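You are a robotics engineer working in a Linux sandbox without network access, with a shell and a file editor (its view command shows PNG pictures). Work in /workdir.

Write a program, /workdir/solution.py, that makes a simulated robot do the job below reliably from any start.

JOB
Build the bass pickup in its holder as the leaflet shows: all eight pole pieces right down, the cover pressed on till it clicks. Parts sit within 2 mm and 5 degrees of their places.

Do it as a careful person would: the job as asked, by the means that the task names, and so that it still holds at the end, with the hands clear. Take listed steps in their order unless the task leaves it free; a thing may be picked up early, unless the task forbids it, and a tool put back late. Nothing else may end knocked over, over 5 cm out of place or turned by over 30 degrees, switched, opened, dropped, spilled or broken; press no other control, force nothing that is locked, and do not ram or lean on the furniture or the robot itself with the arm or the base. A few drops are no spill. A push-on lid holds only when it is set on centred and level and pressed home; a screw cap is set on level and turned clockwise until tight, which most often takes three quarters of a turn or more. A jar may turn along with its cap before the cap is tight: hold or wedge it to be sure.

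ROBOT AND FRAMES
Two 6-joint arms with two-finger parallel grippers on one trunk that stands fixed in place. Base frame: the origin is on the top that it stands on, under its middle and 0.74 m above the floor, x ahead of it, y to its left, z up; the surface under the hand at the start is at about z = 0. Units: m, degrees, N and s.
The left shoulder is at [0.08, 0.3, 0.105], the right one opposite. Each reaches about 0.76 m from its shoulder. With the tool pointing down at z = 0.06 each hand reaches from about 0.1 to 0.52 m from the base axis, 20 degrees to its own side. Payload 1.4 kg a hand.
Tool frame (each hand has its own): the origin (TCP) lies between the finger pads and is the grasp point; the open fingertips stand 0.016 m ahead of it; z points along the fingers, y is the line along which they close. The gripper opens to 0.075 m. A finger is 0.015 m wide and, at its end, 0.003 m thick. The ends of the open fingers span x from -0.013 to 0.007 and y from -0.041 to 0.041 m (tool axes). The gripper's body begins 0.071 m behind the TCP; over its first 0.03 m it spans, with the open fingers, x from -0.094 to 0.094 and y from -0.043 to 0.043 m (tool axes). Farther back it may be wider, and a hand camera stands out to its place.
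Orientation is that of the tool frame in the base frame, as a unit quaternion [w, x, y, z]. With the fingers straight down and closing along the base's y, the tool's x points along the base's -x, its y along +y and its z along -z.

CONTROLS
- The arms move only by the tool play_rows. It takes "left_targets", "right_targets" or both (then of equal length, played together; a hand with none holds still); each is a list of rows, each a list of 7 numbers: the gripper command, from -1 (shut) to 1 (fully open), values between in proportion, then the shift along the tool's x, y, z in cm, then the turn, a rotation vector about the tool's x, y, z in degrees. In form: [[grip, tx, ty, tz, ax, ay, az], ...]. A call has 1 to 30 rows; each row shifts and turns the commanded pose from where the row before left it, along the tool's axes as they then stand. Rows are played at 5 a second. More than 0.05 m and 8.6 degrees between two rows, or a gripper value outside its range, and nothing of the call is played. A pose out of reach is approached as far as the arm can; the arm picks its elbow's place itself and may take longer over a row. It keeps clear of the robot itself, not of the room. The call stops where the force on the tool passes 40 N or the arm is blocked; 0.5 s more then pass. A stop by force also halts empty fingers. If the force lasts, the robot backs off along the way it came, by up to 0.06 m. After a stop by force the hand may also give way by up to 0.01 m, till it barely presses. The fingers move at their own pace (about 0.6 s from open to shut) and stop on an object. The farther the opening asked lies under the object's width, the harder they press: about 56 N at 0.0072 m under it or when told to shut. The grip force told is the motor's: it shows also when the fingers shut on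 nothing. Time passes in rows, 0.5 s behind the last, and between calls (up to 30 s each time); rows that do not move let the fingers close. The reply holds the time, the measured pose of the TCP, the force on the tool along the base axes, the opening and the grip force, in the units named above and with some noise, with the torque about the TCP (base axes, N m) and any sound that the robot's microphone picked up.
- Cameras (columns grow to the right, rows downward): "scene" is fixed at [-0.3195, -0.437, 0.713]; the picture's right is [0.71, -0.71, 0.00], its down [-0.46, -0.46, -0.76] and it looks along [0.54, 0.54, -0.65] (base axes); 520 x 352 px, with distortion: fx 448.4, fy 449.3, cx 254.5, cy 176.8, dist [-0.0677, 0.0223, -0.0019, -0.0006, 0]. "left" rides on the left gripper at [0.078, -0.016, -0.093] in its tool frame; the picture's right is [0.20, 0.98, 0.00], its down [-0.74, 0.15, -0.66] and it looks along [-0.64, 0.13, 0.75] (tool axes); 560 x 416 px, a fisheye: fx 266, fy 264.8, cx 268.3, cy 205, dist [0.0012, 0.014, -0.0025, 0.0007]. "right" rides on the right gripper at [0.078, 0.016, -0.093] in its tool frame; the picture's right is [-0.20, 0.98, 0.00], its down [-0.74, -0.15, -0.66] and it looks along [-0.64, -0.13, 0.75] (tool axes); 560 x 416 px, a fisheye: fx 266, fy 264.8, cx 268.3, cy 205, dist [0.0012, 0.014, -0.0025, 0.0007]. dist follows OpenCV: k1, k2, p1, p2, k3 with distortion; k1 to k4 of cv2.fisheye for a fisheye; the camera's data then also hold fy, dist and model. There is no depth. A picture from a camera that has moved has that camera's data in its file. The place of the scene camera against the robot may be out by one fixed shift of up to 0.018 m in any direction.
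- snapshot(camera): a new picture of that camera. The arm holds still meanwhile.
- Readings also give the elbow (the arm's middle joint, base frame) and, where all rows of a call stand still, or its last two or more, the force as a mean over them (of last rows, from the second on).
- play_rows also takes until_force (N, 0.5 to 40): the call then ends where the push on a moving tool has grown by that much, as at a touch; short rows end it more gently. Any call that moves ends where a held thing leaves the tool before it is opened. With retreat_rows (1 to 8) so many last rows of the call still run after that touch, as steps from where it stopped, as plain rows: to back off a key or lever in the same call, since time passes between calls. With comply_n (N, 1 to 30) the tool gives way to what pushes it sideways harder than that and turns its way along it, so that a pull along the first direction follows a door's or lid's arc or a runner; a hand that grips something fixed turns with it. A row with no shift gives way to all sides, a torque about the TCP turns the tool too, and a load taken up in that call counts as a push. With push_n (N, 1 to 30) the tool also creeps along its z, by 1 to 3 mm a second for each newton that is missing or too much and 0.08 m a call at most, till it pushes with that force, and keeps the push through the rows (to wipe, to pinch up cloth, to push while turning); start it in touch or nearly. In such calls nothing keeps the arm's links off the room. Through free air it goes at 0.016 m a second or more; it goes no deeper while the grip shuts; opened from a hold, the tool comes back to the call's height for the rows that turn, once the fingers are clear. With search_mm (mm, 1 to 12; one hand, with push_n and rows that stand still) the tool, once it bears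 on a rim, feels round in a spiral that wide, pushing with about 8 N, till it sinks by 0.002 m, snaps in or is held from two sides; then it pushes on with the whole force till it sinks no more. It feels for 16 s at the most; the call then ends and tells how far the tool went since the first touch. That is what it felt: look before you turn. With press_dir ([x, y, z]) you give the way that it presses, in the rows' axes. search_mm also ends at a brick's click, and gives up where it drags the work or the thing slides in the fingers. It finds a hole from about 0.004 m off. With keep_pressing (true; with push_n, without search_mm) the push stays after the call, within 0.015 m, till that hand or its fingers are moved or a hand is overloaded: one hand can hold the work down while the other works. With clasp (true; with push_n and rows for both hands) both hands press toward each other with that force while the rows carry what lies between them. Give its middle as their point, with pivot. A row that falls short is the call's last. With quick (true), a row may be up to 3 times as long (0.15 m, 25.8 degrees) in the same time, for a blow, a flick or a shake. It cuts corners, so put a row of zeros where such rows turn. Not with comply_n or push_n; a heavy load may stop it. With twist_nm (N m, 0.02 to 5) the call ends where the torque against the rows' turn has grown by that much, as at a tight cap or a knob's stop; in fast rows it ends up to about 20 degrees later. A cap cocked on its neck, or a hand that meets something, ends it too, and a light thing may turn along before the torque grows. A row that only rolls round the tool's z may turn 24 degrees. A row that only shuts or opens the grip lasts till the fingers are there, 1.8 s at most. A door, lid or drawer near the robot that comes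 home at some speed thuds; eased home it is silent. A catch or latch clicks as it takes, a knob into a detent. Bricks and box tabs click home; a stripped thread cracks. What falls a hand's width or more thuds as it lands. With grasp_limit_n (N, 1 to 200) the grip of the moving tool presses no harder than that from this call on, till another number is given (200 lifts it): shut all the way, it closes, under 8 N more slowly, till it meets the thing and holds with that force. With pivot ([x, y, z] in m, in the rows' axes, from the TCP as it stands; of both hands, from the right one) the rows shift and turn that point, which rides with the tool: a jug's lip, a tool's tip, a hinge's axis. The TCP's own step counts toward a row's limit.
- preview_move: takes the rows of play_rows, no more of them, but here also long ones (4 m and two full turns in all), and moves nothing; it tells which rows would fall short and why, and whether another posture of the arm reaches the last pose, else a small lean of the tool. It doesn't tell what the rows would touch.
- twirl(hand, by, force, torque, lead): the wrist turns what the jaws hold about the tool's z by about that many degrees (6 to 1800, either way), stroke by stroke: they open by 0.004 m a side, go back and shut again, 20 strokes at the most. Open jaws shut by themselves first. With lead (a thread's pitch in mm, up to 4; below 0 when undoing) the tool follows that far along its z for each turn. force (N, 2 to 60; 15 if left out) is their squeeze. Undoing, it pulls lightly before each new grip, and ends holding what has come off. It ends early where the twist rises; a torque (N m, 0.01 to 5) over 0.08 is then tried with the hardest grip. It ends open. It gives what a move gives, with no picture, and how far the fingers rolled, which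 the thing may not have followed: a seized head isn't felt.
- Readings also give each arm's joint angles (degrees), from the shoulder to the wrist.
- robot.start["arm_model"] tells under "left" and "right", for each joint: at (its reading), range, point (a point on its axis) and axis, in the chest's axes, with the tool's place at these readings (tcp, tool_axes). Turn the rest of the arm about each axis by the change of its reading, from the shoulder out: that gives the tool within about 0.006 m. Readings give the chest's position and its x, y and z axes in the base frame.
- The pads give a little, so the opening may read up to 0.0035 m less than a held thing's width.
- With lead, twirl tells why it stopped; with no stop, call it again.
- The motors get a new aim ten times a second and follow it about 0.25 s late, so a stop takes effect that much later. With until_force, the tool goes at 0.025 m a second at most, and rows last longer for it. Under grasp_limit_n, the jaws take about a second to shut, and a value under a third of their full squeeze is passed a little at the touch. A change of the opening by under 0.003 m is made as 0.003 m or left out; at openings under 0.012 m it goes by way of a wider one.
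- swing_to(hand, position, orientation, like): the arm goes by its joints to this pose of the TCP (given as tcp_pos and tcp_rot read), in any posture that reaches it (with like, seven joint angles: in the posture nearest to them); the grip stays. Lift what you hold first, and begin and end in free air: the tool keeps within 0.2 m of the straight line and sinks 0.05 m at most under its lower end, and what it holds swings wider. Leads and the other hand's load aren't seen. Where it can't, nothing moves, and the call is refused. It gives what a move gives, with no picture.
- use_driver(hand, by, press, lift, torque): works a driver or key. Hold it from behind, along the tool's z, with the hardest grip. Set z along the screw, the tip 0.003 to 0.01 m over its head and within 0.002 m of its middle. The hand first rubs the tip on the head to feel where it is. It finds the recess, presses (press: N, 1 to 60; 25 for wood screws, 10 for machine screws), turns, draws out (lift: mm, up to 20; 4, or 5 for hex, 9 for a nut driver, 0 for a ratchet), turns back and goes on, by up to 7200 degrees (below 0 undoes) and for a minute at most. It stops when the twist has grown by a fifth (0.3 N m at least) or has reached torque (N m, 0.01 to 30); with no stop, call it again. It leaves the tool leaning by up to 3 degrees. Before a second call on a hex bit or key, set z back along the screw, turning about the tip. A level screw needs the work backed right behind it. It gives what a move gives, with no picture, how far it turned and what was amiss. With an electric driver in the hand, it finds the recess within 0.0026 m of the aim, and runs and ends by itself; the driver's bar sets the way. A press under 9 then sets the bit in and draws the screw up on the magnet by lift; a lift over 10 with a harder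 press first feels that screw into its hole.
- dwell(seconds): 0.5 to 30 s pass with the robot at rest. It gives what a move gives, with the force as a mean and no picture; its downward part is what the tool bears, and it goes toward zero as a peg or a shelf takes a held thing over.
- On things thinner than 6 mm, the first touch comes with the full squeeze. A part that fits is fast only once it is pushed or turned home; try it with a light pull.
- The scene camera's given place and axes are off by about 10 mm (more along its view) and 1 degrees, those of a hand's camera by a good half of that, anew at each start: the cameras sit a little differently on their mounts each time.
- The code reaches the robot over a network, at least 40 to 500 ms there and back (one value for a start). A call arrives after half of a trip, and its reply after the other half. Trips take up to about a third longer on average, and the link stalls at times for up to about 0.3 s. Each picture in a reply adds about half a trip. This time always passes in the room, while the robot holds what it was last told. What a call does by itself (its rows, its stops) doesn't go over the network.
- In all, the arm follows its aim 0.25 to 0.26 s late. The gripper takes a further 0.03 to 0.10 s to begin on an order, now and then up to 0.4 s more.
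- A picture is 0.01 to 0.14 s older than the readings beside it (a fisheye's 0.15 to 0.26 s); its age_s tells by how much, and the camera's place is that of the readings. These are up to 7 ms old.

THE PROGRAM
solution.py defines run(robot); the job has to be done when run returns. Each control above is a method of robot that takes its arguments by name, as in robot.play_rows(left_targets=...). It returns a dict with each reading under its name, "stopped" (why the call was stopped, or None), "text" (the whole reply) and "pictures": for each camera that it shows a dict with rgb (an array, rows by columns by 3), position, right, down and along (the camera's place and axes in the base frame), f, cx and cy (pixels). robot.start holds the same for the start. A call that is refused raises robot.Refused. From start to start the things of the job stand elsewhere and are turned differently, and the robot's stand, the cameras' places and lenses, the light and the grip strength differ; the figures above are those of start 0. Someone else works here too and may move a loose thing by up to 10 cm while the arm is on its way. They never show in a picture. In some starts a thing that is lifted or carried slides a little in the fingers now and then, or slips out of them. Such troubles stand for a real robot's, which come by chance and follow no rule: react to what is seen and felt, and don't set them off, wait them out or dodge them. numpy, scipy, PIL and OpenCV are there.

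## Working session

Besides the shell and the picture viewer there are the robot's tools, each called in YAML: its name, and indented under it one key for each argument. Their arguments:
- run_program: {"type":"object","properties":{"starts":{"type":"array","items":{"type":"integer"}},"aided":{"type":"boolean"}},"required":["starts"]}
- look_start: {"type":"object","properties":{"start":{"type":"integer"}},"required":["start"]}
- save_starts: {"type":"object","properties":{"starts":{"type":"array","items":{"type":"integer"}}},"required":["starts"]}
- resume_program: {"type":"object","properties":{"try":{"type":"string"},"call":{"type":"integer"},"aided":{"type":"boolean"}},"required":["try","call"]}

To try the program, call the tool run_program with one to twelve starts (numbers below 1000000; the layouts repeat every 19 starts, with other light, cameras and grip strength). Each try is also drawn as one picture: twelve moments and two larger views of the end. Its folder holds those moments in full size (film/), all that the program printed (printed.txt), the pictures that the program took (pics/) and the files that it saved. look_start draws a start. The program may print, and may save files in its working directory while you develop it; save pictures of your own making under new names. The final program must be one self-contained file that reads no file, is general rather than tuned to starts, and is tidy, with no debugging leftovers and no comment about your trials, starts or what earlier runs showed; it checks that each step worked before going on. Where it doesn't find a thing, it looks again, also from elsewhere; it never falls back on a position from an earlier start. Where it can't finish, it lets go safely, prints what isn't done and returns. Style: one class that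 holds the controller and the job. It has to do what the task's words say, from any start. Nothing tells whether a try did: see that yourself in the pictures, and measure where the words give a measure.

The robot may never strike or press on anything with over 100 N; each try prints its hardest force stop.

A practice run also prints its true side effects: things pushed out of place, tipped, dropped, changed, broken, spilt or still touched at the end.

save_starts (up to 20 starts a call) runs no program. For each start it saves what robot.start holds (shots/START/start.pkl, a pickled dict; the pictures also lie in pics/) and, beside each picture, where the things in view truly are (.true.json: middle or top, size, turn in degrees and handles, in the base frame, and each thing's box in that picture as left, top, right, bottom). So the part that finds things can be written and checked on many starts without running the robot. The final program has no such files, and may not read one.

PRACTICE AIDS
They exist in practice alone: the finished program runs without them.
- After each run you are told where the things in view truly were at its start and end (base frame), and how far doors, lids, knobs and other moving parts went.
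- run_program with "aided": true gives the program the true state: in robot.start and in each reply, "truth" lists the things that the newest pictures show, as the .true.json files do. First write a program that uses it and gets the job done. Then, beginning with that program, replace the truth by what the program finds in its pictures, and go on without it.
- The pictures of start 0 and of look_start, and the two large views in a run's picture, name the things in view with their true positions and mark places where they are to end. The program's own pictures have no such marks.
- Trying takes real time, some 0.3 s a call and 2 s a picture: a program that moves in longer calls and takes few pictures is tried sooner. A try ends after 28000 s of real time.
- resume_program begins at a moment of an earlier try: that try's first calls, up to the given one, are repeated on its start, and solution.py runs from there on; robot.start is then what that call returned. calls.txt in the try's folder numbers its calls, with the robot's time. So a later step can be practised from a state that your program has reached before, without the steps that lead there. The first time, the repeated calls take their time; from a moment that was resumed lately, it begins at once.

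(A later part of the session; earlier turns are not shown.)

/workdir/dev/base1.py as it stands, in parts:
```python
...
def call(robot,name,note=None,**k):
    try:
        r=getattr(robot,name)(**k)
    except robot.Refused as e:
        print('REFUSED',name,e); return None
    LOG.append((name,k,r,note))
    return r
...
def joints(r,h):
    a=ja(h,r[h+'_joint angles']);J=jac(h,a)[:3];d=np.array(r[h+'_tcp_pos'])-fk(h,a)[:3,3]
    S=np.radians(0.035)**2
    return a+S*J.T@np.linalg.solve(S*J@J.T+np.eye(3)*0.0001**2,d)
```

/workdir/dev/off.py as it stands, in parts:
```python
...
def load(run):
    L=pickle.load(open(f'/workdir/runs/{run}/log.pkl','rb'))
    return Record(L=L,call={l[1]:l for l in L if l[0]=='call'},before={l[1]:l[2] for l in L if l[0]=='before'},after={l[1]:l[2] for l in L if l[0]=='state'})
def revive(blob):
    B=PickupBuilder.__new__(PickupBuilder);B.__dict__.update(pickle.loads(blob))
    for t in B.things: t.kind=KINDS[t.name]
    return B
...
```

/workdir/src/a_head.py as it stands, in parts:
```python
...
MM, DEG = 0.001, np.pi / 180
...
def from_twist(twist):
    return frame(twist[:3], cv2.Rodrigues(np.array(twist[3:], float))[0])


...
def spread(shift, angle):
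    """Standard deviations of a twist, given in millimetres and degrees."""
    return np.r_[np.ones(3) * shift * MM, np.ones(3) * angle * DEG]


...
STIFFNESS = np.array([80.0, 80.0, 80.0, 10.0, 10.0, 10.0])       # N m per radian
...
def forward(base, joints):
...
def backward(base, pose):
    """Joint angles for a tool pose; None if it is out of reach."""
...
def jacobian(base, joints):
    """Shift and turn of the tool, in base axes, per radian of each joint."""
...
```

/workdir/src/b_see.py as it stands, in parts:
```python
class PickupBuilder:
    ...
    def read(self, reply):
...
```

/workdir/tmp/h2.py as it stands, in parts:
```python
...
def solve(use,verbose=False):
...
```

```bash
cd /workdir && cat > tmp/d2.py <<'E'
exec(open('/workdir/dev/off.py').read())
R=load('012_start1');B=revive(open('/workdir/runs/010_start1/cp_19.pkl','rb').read());arm=B.arms[0]
T=forward(arm.base,arm.command)
for n in sorted(R.call):
    _,_,name,k,r=R.call[n]
    for row in k['left_targets']:
        T=T@from_twist(np.array(row[1:])*spread(10,1))
    B.read(r);c=backward(arm.base,T);J=jacobian(arm.base,arm.joints)
    W=np.r_[r['left_contact_force'],r['left_moment']];tau=-J.T@W
    Wm=-np.linalg.solve(J.T,STIFFNESS*(c-arm.joints))
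    if n%3==0 or n<26: print(n,'lead',(c-arm.joints)/DEG,'fromF',tau/STIFFNESS/DEG,'W',W,'Wm',Wm)
print(np.array(R.call[70][3]['left_targets']).round(4))
E
python3 tmp/d2.py
```

```text
20 lead [-0.37  0.93  0.87 -1.06 -0.97 -0.9 ] fromF [-0.25  0.83  0.71 -0.3  -2.01 -0.14] W [1.1  0.1  4.1  0.19 0.02 0.07] Wm [ 1.79 -0.35  5.43  0.24  0.41  0.2 ]
21 lead [ 0.14  0.2   0.15 -0.7   0.66  0.46] fromF [0.11 0.19 0.33 1.14 0.57 0.21] W [ 0.5  -1.    0.9  -0.01  0.07 -0.02] Wm [-0.09 -0.31  1.31  0.03  0.16 -0.1 ]
22 lead [ 0.38  0.2   0.18 -0.76  0.44  0.43] fromF [0.22 0.23 0.38 1.25 0.74 0.47] W [ 0.4  -1.3   1.1   0.01  0.07 -0.07] Wm [-0.62 -1.12  1.49  0.21  0.06 -0.11]
23 lead [ 0.24  0.18  0.21 -0.87  0.56  0.34] fromF [ 0.23  0.15 -0.16 -2.51  1.22 -0.42] W [-1.7   0.3   1.    0.01  0.1  -0.01] Wm [-0.02 -1.03  1.71  0.21  0.21 -0.08]
24 lead [ 0.33  0.26  0.13 -0.53  0.3   0.49] fromF [0.04 0.32 0.58 2.27 0.01 0.61] W [ 1.4  -1.3   1.4   0.    0.06 -0.05] Wm [-1.02 -0.43  1.11  0.05 -0.09 -0.12]
25 lead [ 0.26  0.13  0.26 -0.8   0.59  0.39] fromF [ 0.14 -0.08 -0.26 -1.73  0.93 -0.2 ] W [-1.1   0.3  -0.1   0.    0.09 -0.02] Wm [ 0.36 -1.47  1.82  0.3   0.3  -0.08]
27 lead [ 0.32  0.19  0.2  -0.65  0.38  0.41] fromF [0.31 0.18 0.23 0.27 1.35 0.14] W [-0.4  -1.2   1.    0.01  0.1  -0.05] Wm [-0.33 -1.12  1.51  0.22  0.1  -0.1 ]
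30 lead [ 0.33  0.19  0.18 -0.61  0.64  0.48] fromF [ 0.17  0.07 -0.13 -1.57  0.66 -0.07] W [-1.1   0.2   0.5   0.02  0.04 -0.04] Wm [-0.43 -1.    1.4   0.15  0.1  -0.11]
33 lead [ 0.19  0.2   0.17 -0.69  0.59  0.55] fromF [ 0.2  -0.16 -0.46 -2.66  1.24 -0.09] W [-1.8   0.8  -0.5  -0.04  0.08 -0.07] Wm [-0.1  -0.53  1.39  0.09  0.15 -0.12]
36 lead [ 0.5   0.2   0.22 -0.79  0.45  0.26] fromF [ 0.15 -0.1  -0.43 -2.83  0.98 -0.06] W [-1.7   1.   -0.2  -0.03  0.08 -0.07] Wm [-0.81 -1.69  1.68  0.32  0.05 -0.09]
39 lead [ 0.12  0.17  0.21 -1.03  0.57  0.46] fromF [ 0.13  0.03 -0.   -0.59  0.84  0.27] W [-0.3  -0.2   0.4  -0.01  0.12 -0.07] Wm [ 0.45 -0.69  1.79  0.17  0.31 -0.09]
42 lead [ 0.28  0.22  0.22 -1.23  0.4   0.44] fromF [ 0.16 -0.27 -0.45 -2.06  0.76 -0.01] W [-1.3   0.5  -0.9   0.04  0.06 -0.06] Wm [-0.1  -1.08  2.01  0.27  0.21 -0.1 ]
45 lead [ 0.24  0.23  0.22 -0.75  0.43  0.38] fromF [-0.07 -0.11 -0.44 -2.92 -0.01 -0.02] W [-1.1   1.6  -0.2   0.    0.07 -0.05] Wm [-0.15 -0.84  1.66  0.16  0.15 -0.09]
48 lead [ 0.29  0.16  0.23 -0.83  0.55  0.56] fromF [ 0.35 -0.17 -0.86 -5.61  1.69 -0.52] W [-3.8   1.8  -0.4  -0.01  0.05 -0.08] Wm [ 0.08 -1.24  1.73  0.25  0.23 -0.12]
51 lead [ 0.05  0.15  0.23 -0.75  0.61  0.58] fromF [-0.06 -0.2  -0.79 -5.01  0.18 -0.32] W [-2.3   2.6  -0.5  -0.01  0.07 -0.05] Wm [ 0.84 -0.63  1.69  0.14  0.36 -0.1 ]
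54 lead [ 0.17  0.19  0.23 -1.17  0.57  0.56] fromF [ 0.17 -0.14 -0.43 -2.85  0.97 -0.05] W [-1.6   0.8  -0.2   0.02  0.11 -0.07] Wm [ 0.38 -0.84  1.98  0.21  0.32 -0.11]
57 lead [ 0.25  0.18  0.22 -0.85  0.41  0.47] fromF [ 0.03 -0.32 -0.88 -4.99  0.8  -0.58] W [-2.6   2.3  -1.   -0.02  0.09 -0.02] Wm [ 0.05 -1.05  1.7   0.23  0.2  -0.1 ]
60 lead [ 0.15  0.17  0.25 -1.54  0.45  0.52] fromF [ 0.04 -0.09 -0.39 -3.    0.72 -0.02] W [-1.2   1.1   0.1   0.01  0.17 -0.06] Wm [ 0.68 -1.04  2.3   0.31  0.42 -0.09]
63 lead [ 0.15  0.19  0.27 -1.17  0.41  0.55] fromF [ 0.18 -0.42 -0.73 -3.17  1.09 -0.26] W [-2.1   1.1  -1.6   0.    0.05 -0.05] Wm [ 0.66 -1.02  2.18  0.28  0.37 -0.1 ]
66 lead [ 0.07  0.17  0.23 -1.42  0.55  0.46] fromF [ 0.04 -0.76 -1.82 -9.62  1.07 -1.34] W [-5.2   4.5  -2.7   0.02  0.08  0.  ] Wm [ 0.79 -0.75  2.17  0.23  0.43 -0.08]
69 lead [ 0.08  0.17  0.28 -1.09  0.33  0.68] fromF [ 0.43 -0.41 -0.78 -3.84  2.06 -0.64] W [-3.1   0.5  -1.4   0.04  0.07 -0.03] Wm [ 1.01 -0.9   2.17  0.27  0.42 -0.11]
72 lead [ 0.06  0.17  0.23 -1.27  0.42  0.64] fromF [ 0.03 -0.19 -0.57 -3.53  0.66 -0.38] W [-1.8   1.5  -0.5  -0.01  0.09 -0.02] Wm [ 0.8  -0.61  2.04  0.21  0.4  -0.11]
75 lead [ 0.28 -0.19  1.36 -0.52  0.44  0.49] fromF [ 0.16 -0.52 -1.05 -4.39  1.59 -0.64] W [-3.2   2.1  -2.4  -0.14 -0.01 -0.03] Wm [ 7.18 -8.3   6.83  1.82  1.93  0.08]
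78 lead [ 0.16 -0.2   1.   -0.36  0.43  0.4 ] fromF [0.3  0.27 0.69 3.7  1.   0.17] W [ 1.1  -2.7   1.   -0.01  0.    0.02] Wm [ 5.65 -6.16  4.9   1.35  1.5   0.06]
81 lead [ 0.16 -0.31  1.48 -0.48  0.33  0.4 ] fromF [ 0.09  0.11  0.1   0.4   0.63 -0.05] W [-0.2  -0.3   0.3  -0.08  0.    0.  ] Wm [ 8.61 -9.    7.3   2.01  2.23  0.14]
84 lead [ 0.2  -0.1   1.16 -0.41  0.4   0.4 ] fromF [ 0.36  0.19  0.5   2.51  1.35 -0.03] W [ 0.4  -2.4   0.8   0.01  0.03  0.02] Wm [ 6.11 -6.72  5.78  1.46  1.62  0.07]
87 lead [ 0.23 -0.19  1.54 -0.46  0.42  0.4 ] fromF [ 0.23  0.3   0.17 -0.03  0.93 -0.09] W [-0.9  -0.4   1.   -0.09 -0.05 -0.02] Wm [ 8.39 -8.92  7.66  1.95  2.21  0.12]
90 lead [ 0.08 -0.41  1.48 -0.37  0.29  0.41] fromF [ 0.36  0.19  0.3   1.29  1.64 -0.23] W [-0.4  -1.7   0.7  -0.05  0.02  0.02] Wm [ 9.37 -8.95  7.07  2.    2.37  0.16]
93 lead [ 0.02 -0.52  1.45 -0.45  0.41  0.39] fromF [ 0.1   0.04 -0.04 -0.42  0.51 -0.09] W [-0.6   0.    0.1  -0.04 -0.01 -0.01] Wm [ 9.99 -9.02  6.86  2.02  2.53  0.17]
96 lead [-0.04 -0.08  0.49 -0.37  0.48  0.41] fromF [ 0.08 -0.2  -0.89 -5.44  0.69 -0.95] W [-3.5   2.3  -0.7  -0.03 -0.03  0.02] Wm [ 3.26 -2.4   2.51  0.52  0.87  0.  ]
99 lead [-0.3  -0.1   0.88 -0.37  0.4   0.4 ] fromF [ 0.15 -0.18 -0.22 -0.39  0.96 -0.39] W [-0.9  -0.2  -0.9  -0.05 -0.02  0.03] Wm [ 6.19 -3.46  4.33  0.79  1.53  0.08]
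102 lead [ 0.14  0.14  0.96 -0.37  0.42  0.3 ] fromF [0.2  0.17 0.24 0.67 0.71 0.03] W [ 0.   -1.    0.8   0.01  0.03 -0.01] Wm [ 4.53 -4.3   4.98  0.89  1.22  0.04]
105 lead [-0.05  0.06  1.05 -0.38  0.42  0.4 ] fromF [ 0.08  0.23  0.34  1.16  0.38 -0.14] W [ 0.5  -0.9   1.   -0.01  0.03  0.04] Wm [ 5.91 -4.28  5.34  0.92  1.52  0.06]
108 lead [-0.09 -0.09  1.24 -0.46  0.51  0.49] fromF [ 0.03 -0.02 -0.17 -0.64  0.35 -0.3 ] W [-0.9   0.4  -0.4  -0.08 -0.08  0.02] Wm [ 7.85 -5.37  6.2   1.17  1.99  0.09]
111 lead [-0.03  0.1   1.08 -0.42  0.39  0.4 ] fromF [0.38 0.16 0.46 2.55 1.48 0.07] W [ 0.6  -2.3   0.6  -0.02  0.02  0.  ] Wm [ 6.02 -4.21  5.48  0.89  1.54  0.07]
114 lead [ 0.2  -0.07  0.94 -0.4   0.4   0.4 ] fromF [ 0.38 -0.27 -0.25 -0.23  1.94 -0.41] W [-1.2  -1.1  -1.2  -0.04  0.02  0.01] Wm [ 5.39 -4.8   4.77  1.    1.43  0.04]
117 lead [ 0.08 -0.12  1.04 -0.32  0.39  0.4 ] fromF [ 0.16  0.18  0.16  0.25  0.65 -0.09] W [-0.3  -0.6   0.7  -0.03 -0.01  0.  ] Wm [ 6.52 -4.96  5.09  1.04  1.66  0.07]
120 lead [ 0.04 -0.21  1.61 -0.46  0.42  0.4 ] fromF [ 0.25  0.13  0.43  2.59  1.06 -0.1 ] W [ 0.8  -1.9   0.4  -0.03 -0.01  0.04] Wm [10.42 -7.49  7.98  1.61  2.63  0.16]
123 lead [ 0.    0.26  0.91 -0.37  0.4   0.39] fromF [ 0.24 -0.07  0.15  1.63  0.95  0.28] W [ 0.4  -1.3  -0.4  -0.02  0.   -0.04] Wm [ 4.37 -2.87  4.72  0.56  1.13  0.03]
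126 lead [ 0.12  0.05  1.11 -0.41  0.41  0.4 ] fromF [0.06 0.19 0.39 1.78 0.23 0.33] W [ 1.1  -0.9   0.8  -0.02  0.04 -0.02] Wm [ 6.28 -4.69  5.64  0.96  1.63  0.07]
[[-0.5  -0.29 -1.79 -0.03  3.73  0.54  4.07]
 [-0.5   0.    0.    0.    0.    0.    0.  ]
 [-0.5   0.09  1.01 -0.03 -2.27 -0.34 -1.8 ]
 [-0.5   0.13  0.58 -0.02 -1.21 -0.12 -1.19]
 [-0.5   0.1   0.25 -0.01 -0.45 -0.   -0.58]
 [-0.5   0.1   0.25 -0.01 -0.45 -0.   -0.58]
 [-0.5   0.    0.    0.    0.    0.    0.  ]
 [-0.5   0.    0.    0.    0.    0.    0.  ]
 [-0.5   0.06 -0.39 -0.01  0.92  0.24  0.56]]
```

```bash
cd /workdir && cat > tmp/d3.py <<'E'
exec(open('/workdir/dev/off.py').read())
np.set_printoptions(precision=4,suppress=True,linewidth=190)
R=load('012_start1');B=revive(open('/workdir/runs/010_start1/cp_19.pkl','rb').read());arm=B.arms[0]
T=forward(arm.base,arm.command);Ts=[T.copy() for _ in range(3)]
for n in sorted(R.call):
    _,_,name,k,r=R.call[n]
    for row in k['left_targets']:
        T=T@from_twist(np.array(row[1:])*spread(10,1))
        Ts=[t@from_twist(np.array(row[1:]).round(d)*spread(10,1)) for t,d in zip(Ts,(1,2,3))]
    B.read(r);c=backward(arm.base,T)
    if n%9==2: print(n,*[((backward(arm.base,t)-c)/DEG).round(2) for t in Ts])
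print(np.array(R.call[70][3]['left_targets']).round(4))
print(np.array(R.call[100][3]['left_targets']).round(4))
print(R.call[100][4].keys())
E
python3 tmp/d3.py; sed -n 95,103p runs/012_start1/calls.txt | cut -c1-600
```

```text
20 [ 0.18  0.42  0.21 -0.5   0.07  0.01] [-0.   -0.01  0.04 -0.05 -0.01  0.01] [-0.    0.   -0.01  0.    0.   -0.  ]
29 [ 0.29 -0.18  2.14 -2.58  0.07 -0.11] [ 0.04  0.06 -0.2   0.13 -0.01 -0.03] [ 0.    0.   -0.01  0.01  0.   -0.  ]
38 [-0.2  -1.11  4.86 -4.58  0.25  0.09] [ 0.11  0.17 -0.52  0.35 -0.01 -0.07] [ 0.   -0.01  0.01 -0.    0.   -0.01]
47 [ 0.45 -1.78  7.18 -6.52  0.08 -0.6 ] [ 0.19  0.29 -0.8   0.5  -0.01 -0.14] [-0.   -0.01  0.01 -0.    0.    0.  ]
56 [-0.55 -1.68  9.56 -9.47  0.75  1.15] [ 0.2   0.23 -0.78  0.5  -0.01 -0.14] [ 0.   -0.    0.01 -0.01  0.01 -0.  ]
65 [ -0.02  -3.3   12.62 -10.74   1.03   0.44] [ 0.29  0.26 -1.03  0.73  0.02 -0.27] [ 0.   -0.01  0.03 -0.02  0.   -0.01]
74 [ -1.43  -4.8   16.54 -13.7    1.73   1.64] [ 0.21  0.29 -1.18  0.88  0.04 -0.25] [ 0.01  0.    0.02 -0.02  0.   -0.01]
83 [ -0.72  -4.45  15.98 -12.88   1.21   0.7 ] [ 0.26  0.24 -1.16  0.86  0.02 -0.33] [ 0.01 -0.    0.02 -0.03 -0.   -0.01]
92 [  0.1   -4.64  16.63 -12.96   1.41  -0.13] [ 0.37  0.15 -1.03  0.77 -0.05 -0.48] [ 0.01  0.    0.02 -0.02 -0.01 -0.01]
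101 [  1.08  -5.34  18.03 -13.3    1.56  -1.1 ] [ 0.36  0.02 -0.82  0.65 -0.07 -0.53] [ 0.01  0.    0.02 -0.03 -0.01 -0.02]
110 [  3.19  -5.82  18.98 -13.4    2.94  -2.24] [ 0.38  0.12 -1.    0.66 -0.11 -0.54] [ 0.02  0.01  0.01 -0.03 -0.01 -0.02]
119 [  3.76  -7.01  21.09 -14.04   2.36  -3.53] [ 0.37  0.08 -1.01  0.66 -0.09 -0.48] [ 0.01  0.02  0.   -0.01 -0.   -0.02]
128 [  3.63  -6.53  21.19 -15.24   1.92  -4.  ] [ 0.42  0.09 -0.89  0.49 -0.06 -0.43] [ 0.01  0.03 -0.02 -0.    0.01 -0.02]
[[-0.5    -0.2858 -1.7925 -0.0324  3.7258  0.5385  4.0667]
 [-0.5     0.      0.      0.      0.      0.      0.    ]
 [-0.5     0.0901  1.0124 -0.0332 -2.2689 -0.3364 -1.7965]
 [-0.5     0.1309  0.5848 -0.0194 -1.2063 -0.1213 -1.1888]
 [-0.5     0.1041  0.2481 -0.0114 -0.4508 -0.0034 -0.5818]
 [-0.5     0.1033  0.2488 -0.0104 -0.4509 -0.0036 -0.5834]
 [-0.5     0.      0.      0.      0.      0.      0.    ]
 [-0.5     0.      0.      0.      0.      0.      0.    ]
 [-0.5     0.0588 -0.3855 -0.015   0.9174  0.2406  0.5569]]
[[-0.5    -0.8963  1.1937 -2.9739 -4.3423 -4.3255 -0.3013]
 [-0.5     0.      0.      0.      0.      0.      0.    ]
 [-0.5     0.6742 -0.5569  1.6214  2.3671  2.4004 -0.1598]
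 [-0.5     1.0545 -0.8967  2.1509  3.3139  3.3606 -0.2237]
 [-0.5     0.      0.      0.      0.      0.      0.    ]
 [-0.5     0.      0.      0.      0.      0.      0.    ]
 [-0.5    -0.3223  0.2583 -0.8945 -1.2975 -1.3158  0.0876]]
dict_keys(['stopped', 'text', 'time_s', 'left_tcp_pos', 'left_tcp_rot', 'left_contact_force', 'left_moment', 'left_gripper_width', 'left_grasp_force', 'left_joint angles', 'left_elbow', 'right_tcp_pos', 'right_tcp_rot', 'right_contact_force', 'right_moment', 'right_gripper_width', 'right_grasp_force', 'right_joint angles', 'right_elbow', "left joints allow a turn about the tool's z of", 'chest position', 'chest axes', 'truth', 'pictures'])
95 225.8 s play_rows
96 228.1 s play_rows
97 230.3 s play_rows
98 232.5 s play_rows
99 234.7 s play_rows
100 236.9 s play_rows
101 239.1 s play_rows
102 241.8 s play_rows
103 244.4 s play_rows
```

```bash
cd /workdir && cat > tmp/d4.py <<'E'
exec(open('/workdir/dev/off.py').read())
R=load('012_start1');B=revive(open('/workdir/runs/010_start1/cp_19.pkl','rb').read());arm=B.arms[0]
T=forward(arm.base,arm.command);out=[]
for n in sorted(R.call):
    _,_,name,k,r=R.call[n];cs=[]
    for row in k['left_targets']:
        T=T@from_twist(np.array(row[1:]).round(2)*spread(10,1));cs.append(backward(arm.base,T))
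    q0=arm.joints.copy();B.read(r)
    if n>20: out.append(np.r_[(cs[-2]-arm.joints)/DEG,(arm.joints-q0)/DEG])
out=np.array(out).reshape(12,9,12)
for o,p in zip(out,([0.9],[0.6],[1.8],[0.6,0.6,0.6],[1.0,0.5,0.2],[0.3,0.3,0.3])*2):
    print(p,'lead',o[:,:6].mean(0),'sd',o[:,:6].std(0,ddof=1),'moved rms',np.sqrt((o[:,6:]**2).mean(0)))
E
python3 tmp/d4.py; cat runs/011_start1/log.txt | cut -c1-200 | head -150
```

```text
[0.9] lead [ 0.49  0.23  0.11 -1.5   0.93  0.84] sd [0.1  0.04 0.05 0.16 0.12 0.06] moved rms [0.35 0.03 0.04 0.39 0.38 0.13]
[0.6] lead [ 0.61  0.31 -0.15 -1.28  0.95  0.76] sd [0.11 0.04 0.1  0.04 0.13 0.16] moved rms [0.24 0.01 0.02 0.27 0.17 0.25]
[1.8] lead [ 0.5   0.42 -0.44 -1.4   0.94  0.77] sd [0.09 0.06 0.09 0.22 0.06 0.09] moved rms [0.43 0.03 0.03 0.32 0.27 0.17]
[0.6, 0.6, 0.6] lead [ 0.53  0.44 -0.54 -1.23  1.01  0.8 ] sd [0.07 0.04 0.06 0.15 0.05 0.11] moved rms [0.27 0.04 0.05 0.3  0.33 0.24]
[1.0, 0.5, 0.2] lead [ 0.56  0.42 -0.65 -1.37  0.96  0.8 ] sd [0.09 0.03 0.08 0.22 0.07 0.08] moved rms [0.33 0.03 0.05 0.29 0.26 0.28]
[0.3, 0.3, 0.3] lead [ 0.51  0.49 -0.85 -1.28  0.93  0.77] sd [0.08 0.04 0.07 0.21 0.09 0.1 ] moved rms [0.28 0.03 0.12 0.7  0.24 0.25]
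[0.9] lead [0.46 1.2  0.75 0.44 0.44 0.11] sd [0.07 0.18 0.26 0.06 0.05 0.05] moved rms [0.11 0.17 0.29 0.06 0.04 0.03]
[0.6] lead [ 0.45  1.12  0.93  0.42  0.39 -0.01] sd [0.08 0.17 0.33 0.04 0.05 0.05] moved rms [0.17 0.15 0.27 0.03 0.04 0.  ]
[1.8] lead [ 0.36  1.    0.62  0.32  0.35 -0.1 ] sd [0.15 0.22 0.39 0.06 0.04 0.07] moved rms [0.33 0.43 0.31 0.03 0.04 0.07]
[0.6, 0.6, 0.6] lead [ 0.41  1.13  0.94  0.25  0.3  -0.14] sd [0.07 0.12 0.17 0.04 0.07 0.08] moved rms [0.27 0.4  0.32 0.04 0.06 0.07]
[1.0, 0.5, 0.2] lead [ 0.49  1.14  0.81  0.29  0.31 -0.1 ] sd [0.09 0.19 0.24 0.05 0.02 0.02] moved rms [0.19 0.5  0.4  0.05 0.01 0.  ]
[0.3, 0.3, 0.3] lead [ 0.51  1.21  0.84  0.19  0.33 -0.07] sd [0.06 0.21 0.24 0.07 0.04 0.03] moved rms [0.2  0.24 0.29 0.04 0.04 0.01]
 19 === fill plate left lean 5.000 cost 1.116 [0.19 0.21 0.02]
 21    look left  
 22      settle 0 [ 2.36 -2.2  -0.01 -0.87 -0.74  0.01]
 23        nudge [ 0.   0.   0.  -0.7  0.   0. ] err [ 0.04  0.33  0.05 -0.1   0.06  0.11]
 23      settle 1 [ 0.35 -0.55 -0.01 -0.44 -0.19  0.14]
 24 lowered, left -0.976
 25 opening 0.054
 25 in hand [ 0.66  1.37  2.39  1.08 -0.89  0.25]
 28    look left *pla:0.73/7 
 29      settle 0 [ 1.3   0.43 -0.   -0.23 -0.31  0.09]
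 30        nudge [ 0.    0.    0.   -0.15  0.39  0.  ] err [-0.01 -0.04  0.07 -0.09 -0.2   0.01]
 30      settle 1 [ 0.92 -0.06 -0.   -0.34 -0.15  0.09]
 31        nudge [ 0.    0.    0.   -0.16  0.19  0.  ] err [-0.01  0.01  0.    0.13 -0.1  -0.  ]
 31      settle 2 [-0.14  0.65 -0.   -0.2   0.13  0.09]
 32        nudge [0.   0.   0.   0.   0.17 0.34] err [ 0.05  0.03  0.05  0.02 -0.19 -0.16]
 32      settle 3 [ 0.16  0.34 -0.   -0.18  0.08 -0.46]
 33    look left *pla:0.52/0 
 33      settle 0 [ 0.11  0.04 -0.   -0.14  0.04 -0.43]
 34 touch: left -2.203 miss [-0.03  1.5   0.   -0.08  0.23 -0.19] force [-3.   0.   4.4]
 35    look left *pla:0.80/15 
 36 pressed: depth [-0.1   0.33  3.03] force [ 1.8 -2.4 10.8]
 37    look left *pla:0.84/3 
 41    look left +pla:0.86/3 
 41 seated [-0.19 -0.21  0.37  0.21  0.17  0.24]
 41 CHECKPOINT
 41 === fill coil left lean 5.000 cost 0.810 [ 0.39  0.26 -0.  ]
 43    look left  
 44      settle 0 [ 1.88 -0.04 -0.    0.28 -0.41 -0.34]
 45        nudge [ 0.    0.    0.   -0.42  0.   -0.3 ] err [-0.03 -0.    0.19 -0.11  0.09 -0.21]
 45      settle 1 [ 1.46 -0.2  -0.    0.35 -0.16  0.15]
 46        nudge [ 0.    0.    0.   -0.32  0.    0.  ] err [-0.06  0.04  0.17 -0.05  0.17  0.09]
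 46      settle 2 [ 1.05  0.03 -0.    0.55  0.05  0.  ]
 47 lowered, left -0.140
 48 opening 0.022
 48 in hand [ 1.23  1.19  0.33  0.58  0.02 -0.04]
 51    look left +pla:0.76/1 *coi:0.88/3 
 52      settle 0 [ 0.06 -2.12 -0.   -0.13  0.   -0.5 ]
 53        nudge [ 0.    0.    0.   -0.27 -0.49 -0.47] err [ 0.   -0.    0.2   0.33  0.19  0.17]
 53      settle 1 [-0.66  0.02 -0.    0.5   0.22 -0.15]
 54        nudge [0.   0.   0.   0.   0.   0.33] err [ 0.02 -0.05  0.18 -0.02  0.1   0.18]
 54      settle 2 [ 0.19 -0.8   0.    0.39  0.2  -0.65]
 55        nudge [ 0.    0.    0.    0.   -0.26 -0.82] err [0.   0.06 0.16 0.16 0.06 0.12]
 55      settle 3 [ 0.16 -0.32  0.    0.63  0.21  0.07]
 56    look left +pla:0.57/1 *coi:0.91/3 
 56      settle 0 [ 0.97 -1.21  0.    0.79  0.    0.24]
 57        nudge [ 0.    0.    0.   -0.35  0.    0.22] err [ 0.07 -0.06 -0.05 -0.11  0.03 -0.3 ]
 57      settle 1 [0.26 0.06 0.   0.95 0.21 0.41]
 58        nudge [0.   0.   0.   0.   0.   0.05] err [ 0.   -0.01  0.01 -0.01 -0.   -0.05]
 58      settle 2 [ 0.28 -0.07  0.    0.94  0.2   0.4 ]
 59        nudge [0.   0.   0.   0.   0.   0.03] err [ 0.01  0.02  0.05  0.03 -0.   -0.03]
 59      settle 3 [ 0.41 -0.1   0.    0.95  0.21  0.41]
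 60        nudge [ 0.    0.    0.    0.    0.   -0.04] err [-0.    0.    0.01 -0.01  0.   -0.06]
 60      settle 4 [ 0.39 -0.19  0.    0.94  0.21  0.51]
 61        nudge [ 0.    0.    0.   -0.14  0.13  0.49] err [ 0.02  0.    0.03  0.03 -0.05  0.01]
 61      settle 5 [0.24 0.17 0.   1.   0.34 0.03]
 62 touch: left -6.407 miss [-0.9   1.51  0.    1.24  0.72  0.01] force [ 0.4 -0.7  1.7]
 63    look left +pla:0.57/1 *coi:0.88/1 
 64 pressed: depth [0.37 0.34 7.83] force [-0.7  1.3  8.2]
 65    look left +pla:0.56/3 *coi:0.90/1 
 69    look left +pla:0.75/1 +coi:0.90/3 
 69 seated [-0.3  -0.07  0.02  0.14 -0.14  0.12]
 69 CHECKPOINT
 69 === fill coil left lean 5.000 cost 1.903 [0.4  0.04 0.  ]
 71    look left +pla:0.97/3 +coi:1.00/2 
 72      settle 0 [ 1.6  -0.79 -0.   -0.45 -0.19 -0.25]
 73        nudge [ 0.    0.    0.   -0.3   0.   -0.59] err [ 0.01 -0.    0.11 -0.51 -0.    0.19]
 73      settle 1 [ 2.28 -1.69 -0.   -0.61 -0.36  0.13]
 74        nudge [ 0.    0.    0.   -0.63  0.    0.  ] err [-0.01  0.01  0.01  0.06  0.    0.1 ]
 74      settle 2 [ 0.01  0.2  -0.   -0.15  0.17  0.02]
 75 lowered, left 0.534
 76 opening 0.022
 76 in hand [ 0.18  0.8   2.48  0.02 -0.38  0.08]
 79    look left +pla:0.90/3 *coi:0.88/3 +coi:0.79/0 
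 80      settle 0 [ 4.29 -4.83 -0.   -0.86 -1.08 -0.15]
 81        nudge [ 0.    0.    0.   -1.34 -0.15 -0.14] err [ 0.    0.11  0.18 -1.23 -0.25 -0.14]
 81      settle 1 [ 4.32 -5.2  -0.   -0.89 -0.96 -0.14]
 82        nudge [ 0.    0.    0.   -1.42 -0.2   0.  ] err [ 0.05  0.03  0.11 -1.35 -0.48  0.09]
 82      settle 2 [ 3.97 -5.74 -0.   -1.07 -0.74 -0.  ]
 83        nudge [ 0.    0.    0.   -1.44 -0.39  0.  ] err [-0.06 -0.01 -0.01 -1.23 -0.52  0.21]
 83      settle 3 [ 2.49 -5.65 -0.   -1.01 -0.48  0.13]
 84        nudge [ 0.    0.    0.   -1.22 -0.66  0.16] err [ 0.13  0.07  0.04 -1.13 -0.64 -0.04]
 84      settle 4 [ 3.19 -4.69 -0.   -0.95 -0.45  0.1 ]
 85        nudge [ 0.    0.    0.   -1.17 -0.33  0.  ] err [-0.03  0.02  0.01  0.5   0.75  0.1 ]
 85      settle 5 [-0.28  3.03 -0.    1.08  0.11  0.22]
 86        nudge [0.   0.   0.   0.46 0.62 0.18] err [ 0.02 -0.02  0.18  0.8   0.33  0.28]
 86      settle 6 [-1.44  2.95 -0.    1.06  0.53  0.34]
 87    look left +pla:0.98/2 *coi:0.87/3 +coi:0.78/1 
 87      settle 0 [-0.91  2.55 -0.    1.5   0.31  0.23]
 88        nudge [0.   0.   0.   0.49 0.39 0.2 ] err [ 0.08 -0.07 -0.06  0.24  0.11 -0.01]
 88      settle 1 [-0.38  1.72 -0.    1.12  0.31  0.1 ]
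 89        nudge [0.   0.   0.   0.31 0.29 0.  ] err [ 0.03  0.01  0.02 -0.32  0.31  0.09]
 89      settle 2 [ 1.82 -0.26 -0.    0.67 -0.17  0.2 ]
 90        nudge [ 0.    0.    0.   -0.34  0.36  0.18] err [-0.02 -0.02 -0.04 -0.09 -0.05  0.09]
 90      settle 3 [-0.08 -0.42 -0.    0.55  0.29  0.07]
 91 touch: left 0.181 miss [-0.04 -0.25 -0.    0.57  0.29  0.2 ] force [-2.   2.4  5. ]
 92    look left +pla:1.00/1 *coi:0.90/0 +coi:0.77/0 
 93      settle 0 [ 0.22 -0.27 -0.    0.47  0.35  0.26]
 94        nudge [0. 0. 0. 0. 0. 0.] err [ 0.05 -0.01  0.04  0.07  0.08  0.  ]
 94      settle 1 [ 0.31 -0.03 -0.    0.57  0.34  0.26]
 95    look left +pla:1.00/1 *coi:0.88/0 +coi:0.77/1 
 95      settle 0 [ 0.6  -0.83 -0.    0.57  0.21  0.27]
 96        nudge [ 0.    0.    0.   -0.25  0.    0.28] err [ 0.06 -0.08  0.07 -0.07 -0.06 -0.13]
 96      settle 1 [ 0.71 -0.3  -0.    0.63  0.34 -0.05]
 97        nudge [ 0.    0.    0.   -0.12  0.   -0.21] err [ 0.05  0.02  0.04 -0.08 -0.02 -0.22]
 97      settle 2 [ 0.86 -0.09 -0.    0.64  0.38 -0.  ]
 98        nudge [ 0.    0.    0.   -0.14  0.16  0.  ] err [-0.01  0.04  0.1  -0.46 -0.14  0.2 ]
 98      settle 3 [ 1.33 -2.28 -0.    0.15  0.33  0.15]
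 99        nudge [ 0.    0.    0.   -0.55 -0.18  0.15] err [ 0.03 -0.01 -0.04 -0.41 -0.27  0.35]
 99      settle 4 [ 0.53 -1.74 -0.    0.19  0.52  0.39]
100        nudge [ 0.    0.    0.   -0.38 -0.2   0.39] err [ 0.01  0.01  0.02 -0.3  -0.29  0.08]
100      settle 5 [ 0.33 -1.75 -0.    0.18  0.61  0.08]
101        nudge [ 0.    0.    0.   -0.3  -0.31  0.  ] err [-0.03  0.04  0.06 -0.29 -0.22  0.1 ]
101      settle 6 [ 0.48 -1.83 -0.    0.24  0.57  0.17]
102 touch: left 0.543 miss [ 0.8  -1.77 -0.    0.29  0.48  0.27] force [0.  0.3 6. ]
103    look left +pla:1.00/2 *coi:0.90/0 +coi:0.74/3 
104      settle 0 [ 0.33 -2.54 -0.    0.42  0.38  0.02]
105        nudge [ 0.    0.    0.   -0.41 -0.47  0.  ] err [ 0.2  -0.04  0.03 -0.01 -0.17 -0.  ]
105      settle 1 [ 0.78  0.57 -0.    0.93  0.48  0.3 ]
106        nudge [0.   0.   0.   0.   0.29 0.  ] err [ 0.08  0.02  0.    0.08 -0.08 -0.01]
106      settle 2 [-0.17  0.09 -0.    0.71  0.78  0.31]
107    look left +pla:1.00/2 *coi:0.85/0 +coi:0.77/5 
107      settle 0 [ 0.1  -0.86 -0.    0.68  0.6   0.28]
108        nudge [ 0.   0.   0.  -0.2  0.   0.5] err [-0.04 -0.03 -0.02 -0.27  0.11 -0.01]
108      settle 1 [ 0.72 -0.96 -0.    0.72  0.44 -0.27]
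109        nudge [ 0.    0.    0.   -0.25  0.    0.  ] err [-0.09  0.04  0.06 -0.24  0.1   0.  ]
109      settle 2 [ 0.73 -1.26 -0.    0.8   0.38 -0.35]
110        nudge [ 0.    0.    0.   -0.25 -0.17 -0.35] err [-0.    0.01  0.01 -0.16 -0.17 -0.25]
110      settle 3 [ 0.43 -0.98 -0.    0.86  0.45 -0.25]
111        nudge [ 0.    0.    0.   -0.17 -0.16 -0.25] err [ 0.19  0.07  0.04  0.01 -0.06  0.15]
111      settle 4 [ 0.84  0.86 -0.    1.05  0.54  0.41]
112        nudge [0.   0.   0.   0.   0.4  0.23] err [ 0.   -0.02 -0.02  0.03  0.3  -0.06]
112      settle 5 [ 0.44  0.55 -0.    1.01  0.61  0.05]
113        nudge [0.   0.   0.   0.   0.21 0.  ] err [ 0.01  0.05  0.09  0.27 -0.19  0.1 ]
113      settle 6 [-1.07  0.22 -0.    0.88  1.06  0.14]
114 touch: left 0.440 miss [-0.71  0.62 -0.    0.87  1.07  0.24] force [0.4 0.  6.3]
115    look left +pla:1.00/1 *coi:0.87/0 +coi:0.78/3 
116      settle 0 [-1.75 -0.57 -0.    0.93  1.13 -0.04]
117        nudge [ 0.    0.    0.    0.2  -0.49  0.  ] err [ 0.17 -0.04  0.03 -0.4  -0.4   0.1 ]
117      settle 1 [ 1.33 -1.38 -0.    0.56  0.63  0.28]
118        nudge [ 0.    0.    0.   -0.43  0.    0.21] err [ 0.02  0.02  0.02 -0.37  0.01  0.01]
118      settle 2 [ 1.31 -1.35 -0.    0.6   0.65  0.06]
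119        nudge [ 0.   0.   0.  -0.4  0.   0. ] err [-0.13  0.01  0.   -0.4   0.08  0.1 ]
119      settle 3 [ 0.89 -1.84 -0.    0.66  0.59  0.03]
120        nudge [ 0.   0.   0.  -0.4 -0.2  0. ] err [ 0.11  0.01  0.01 -0.32 -0.2  -0.  ]
120      settle 4 [ 1.28 -0.94 -0.    0.72  0.65  0.17]
121        nudge [ 0.    0.    0.   -0.33  0.    0.  ] err [ 0.05  0.01 -0.   -0.33  0.02  0.1 ]
121      settle 5 [ 1.38 -0.75 -0.    0.73  0.64  0.3 ]
122        nudge [ 0.    0.    0.   -0.35  0.17  0.27] err [ 0.03  0.01  0.02 -0.18  0.14  0.17]
122      settle 6 [ 0.94 -0.24 -0.    0.83  0.78  0.22]
123    look left +pla:1.00/2 *coi:0.89/0 +coi:0.77/10 
```

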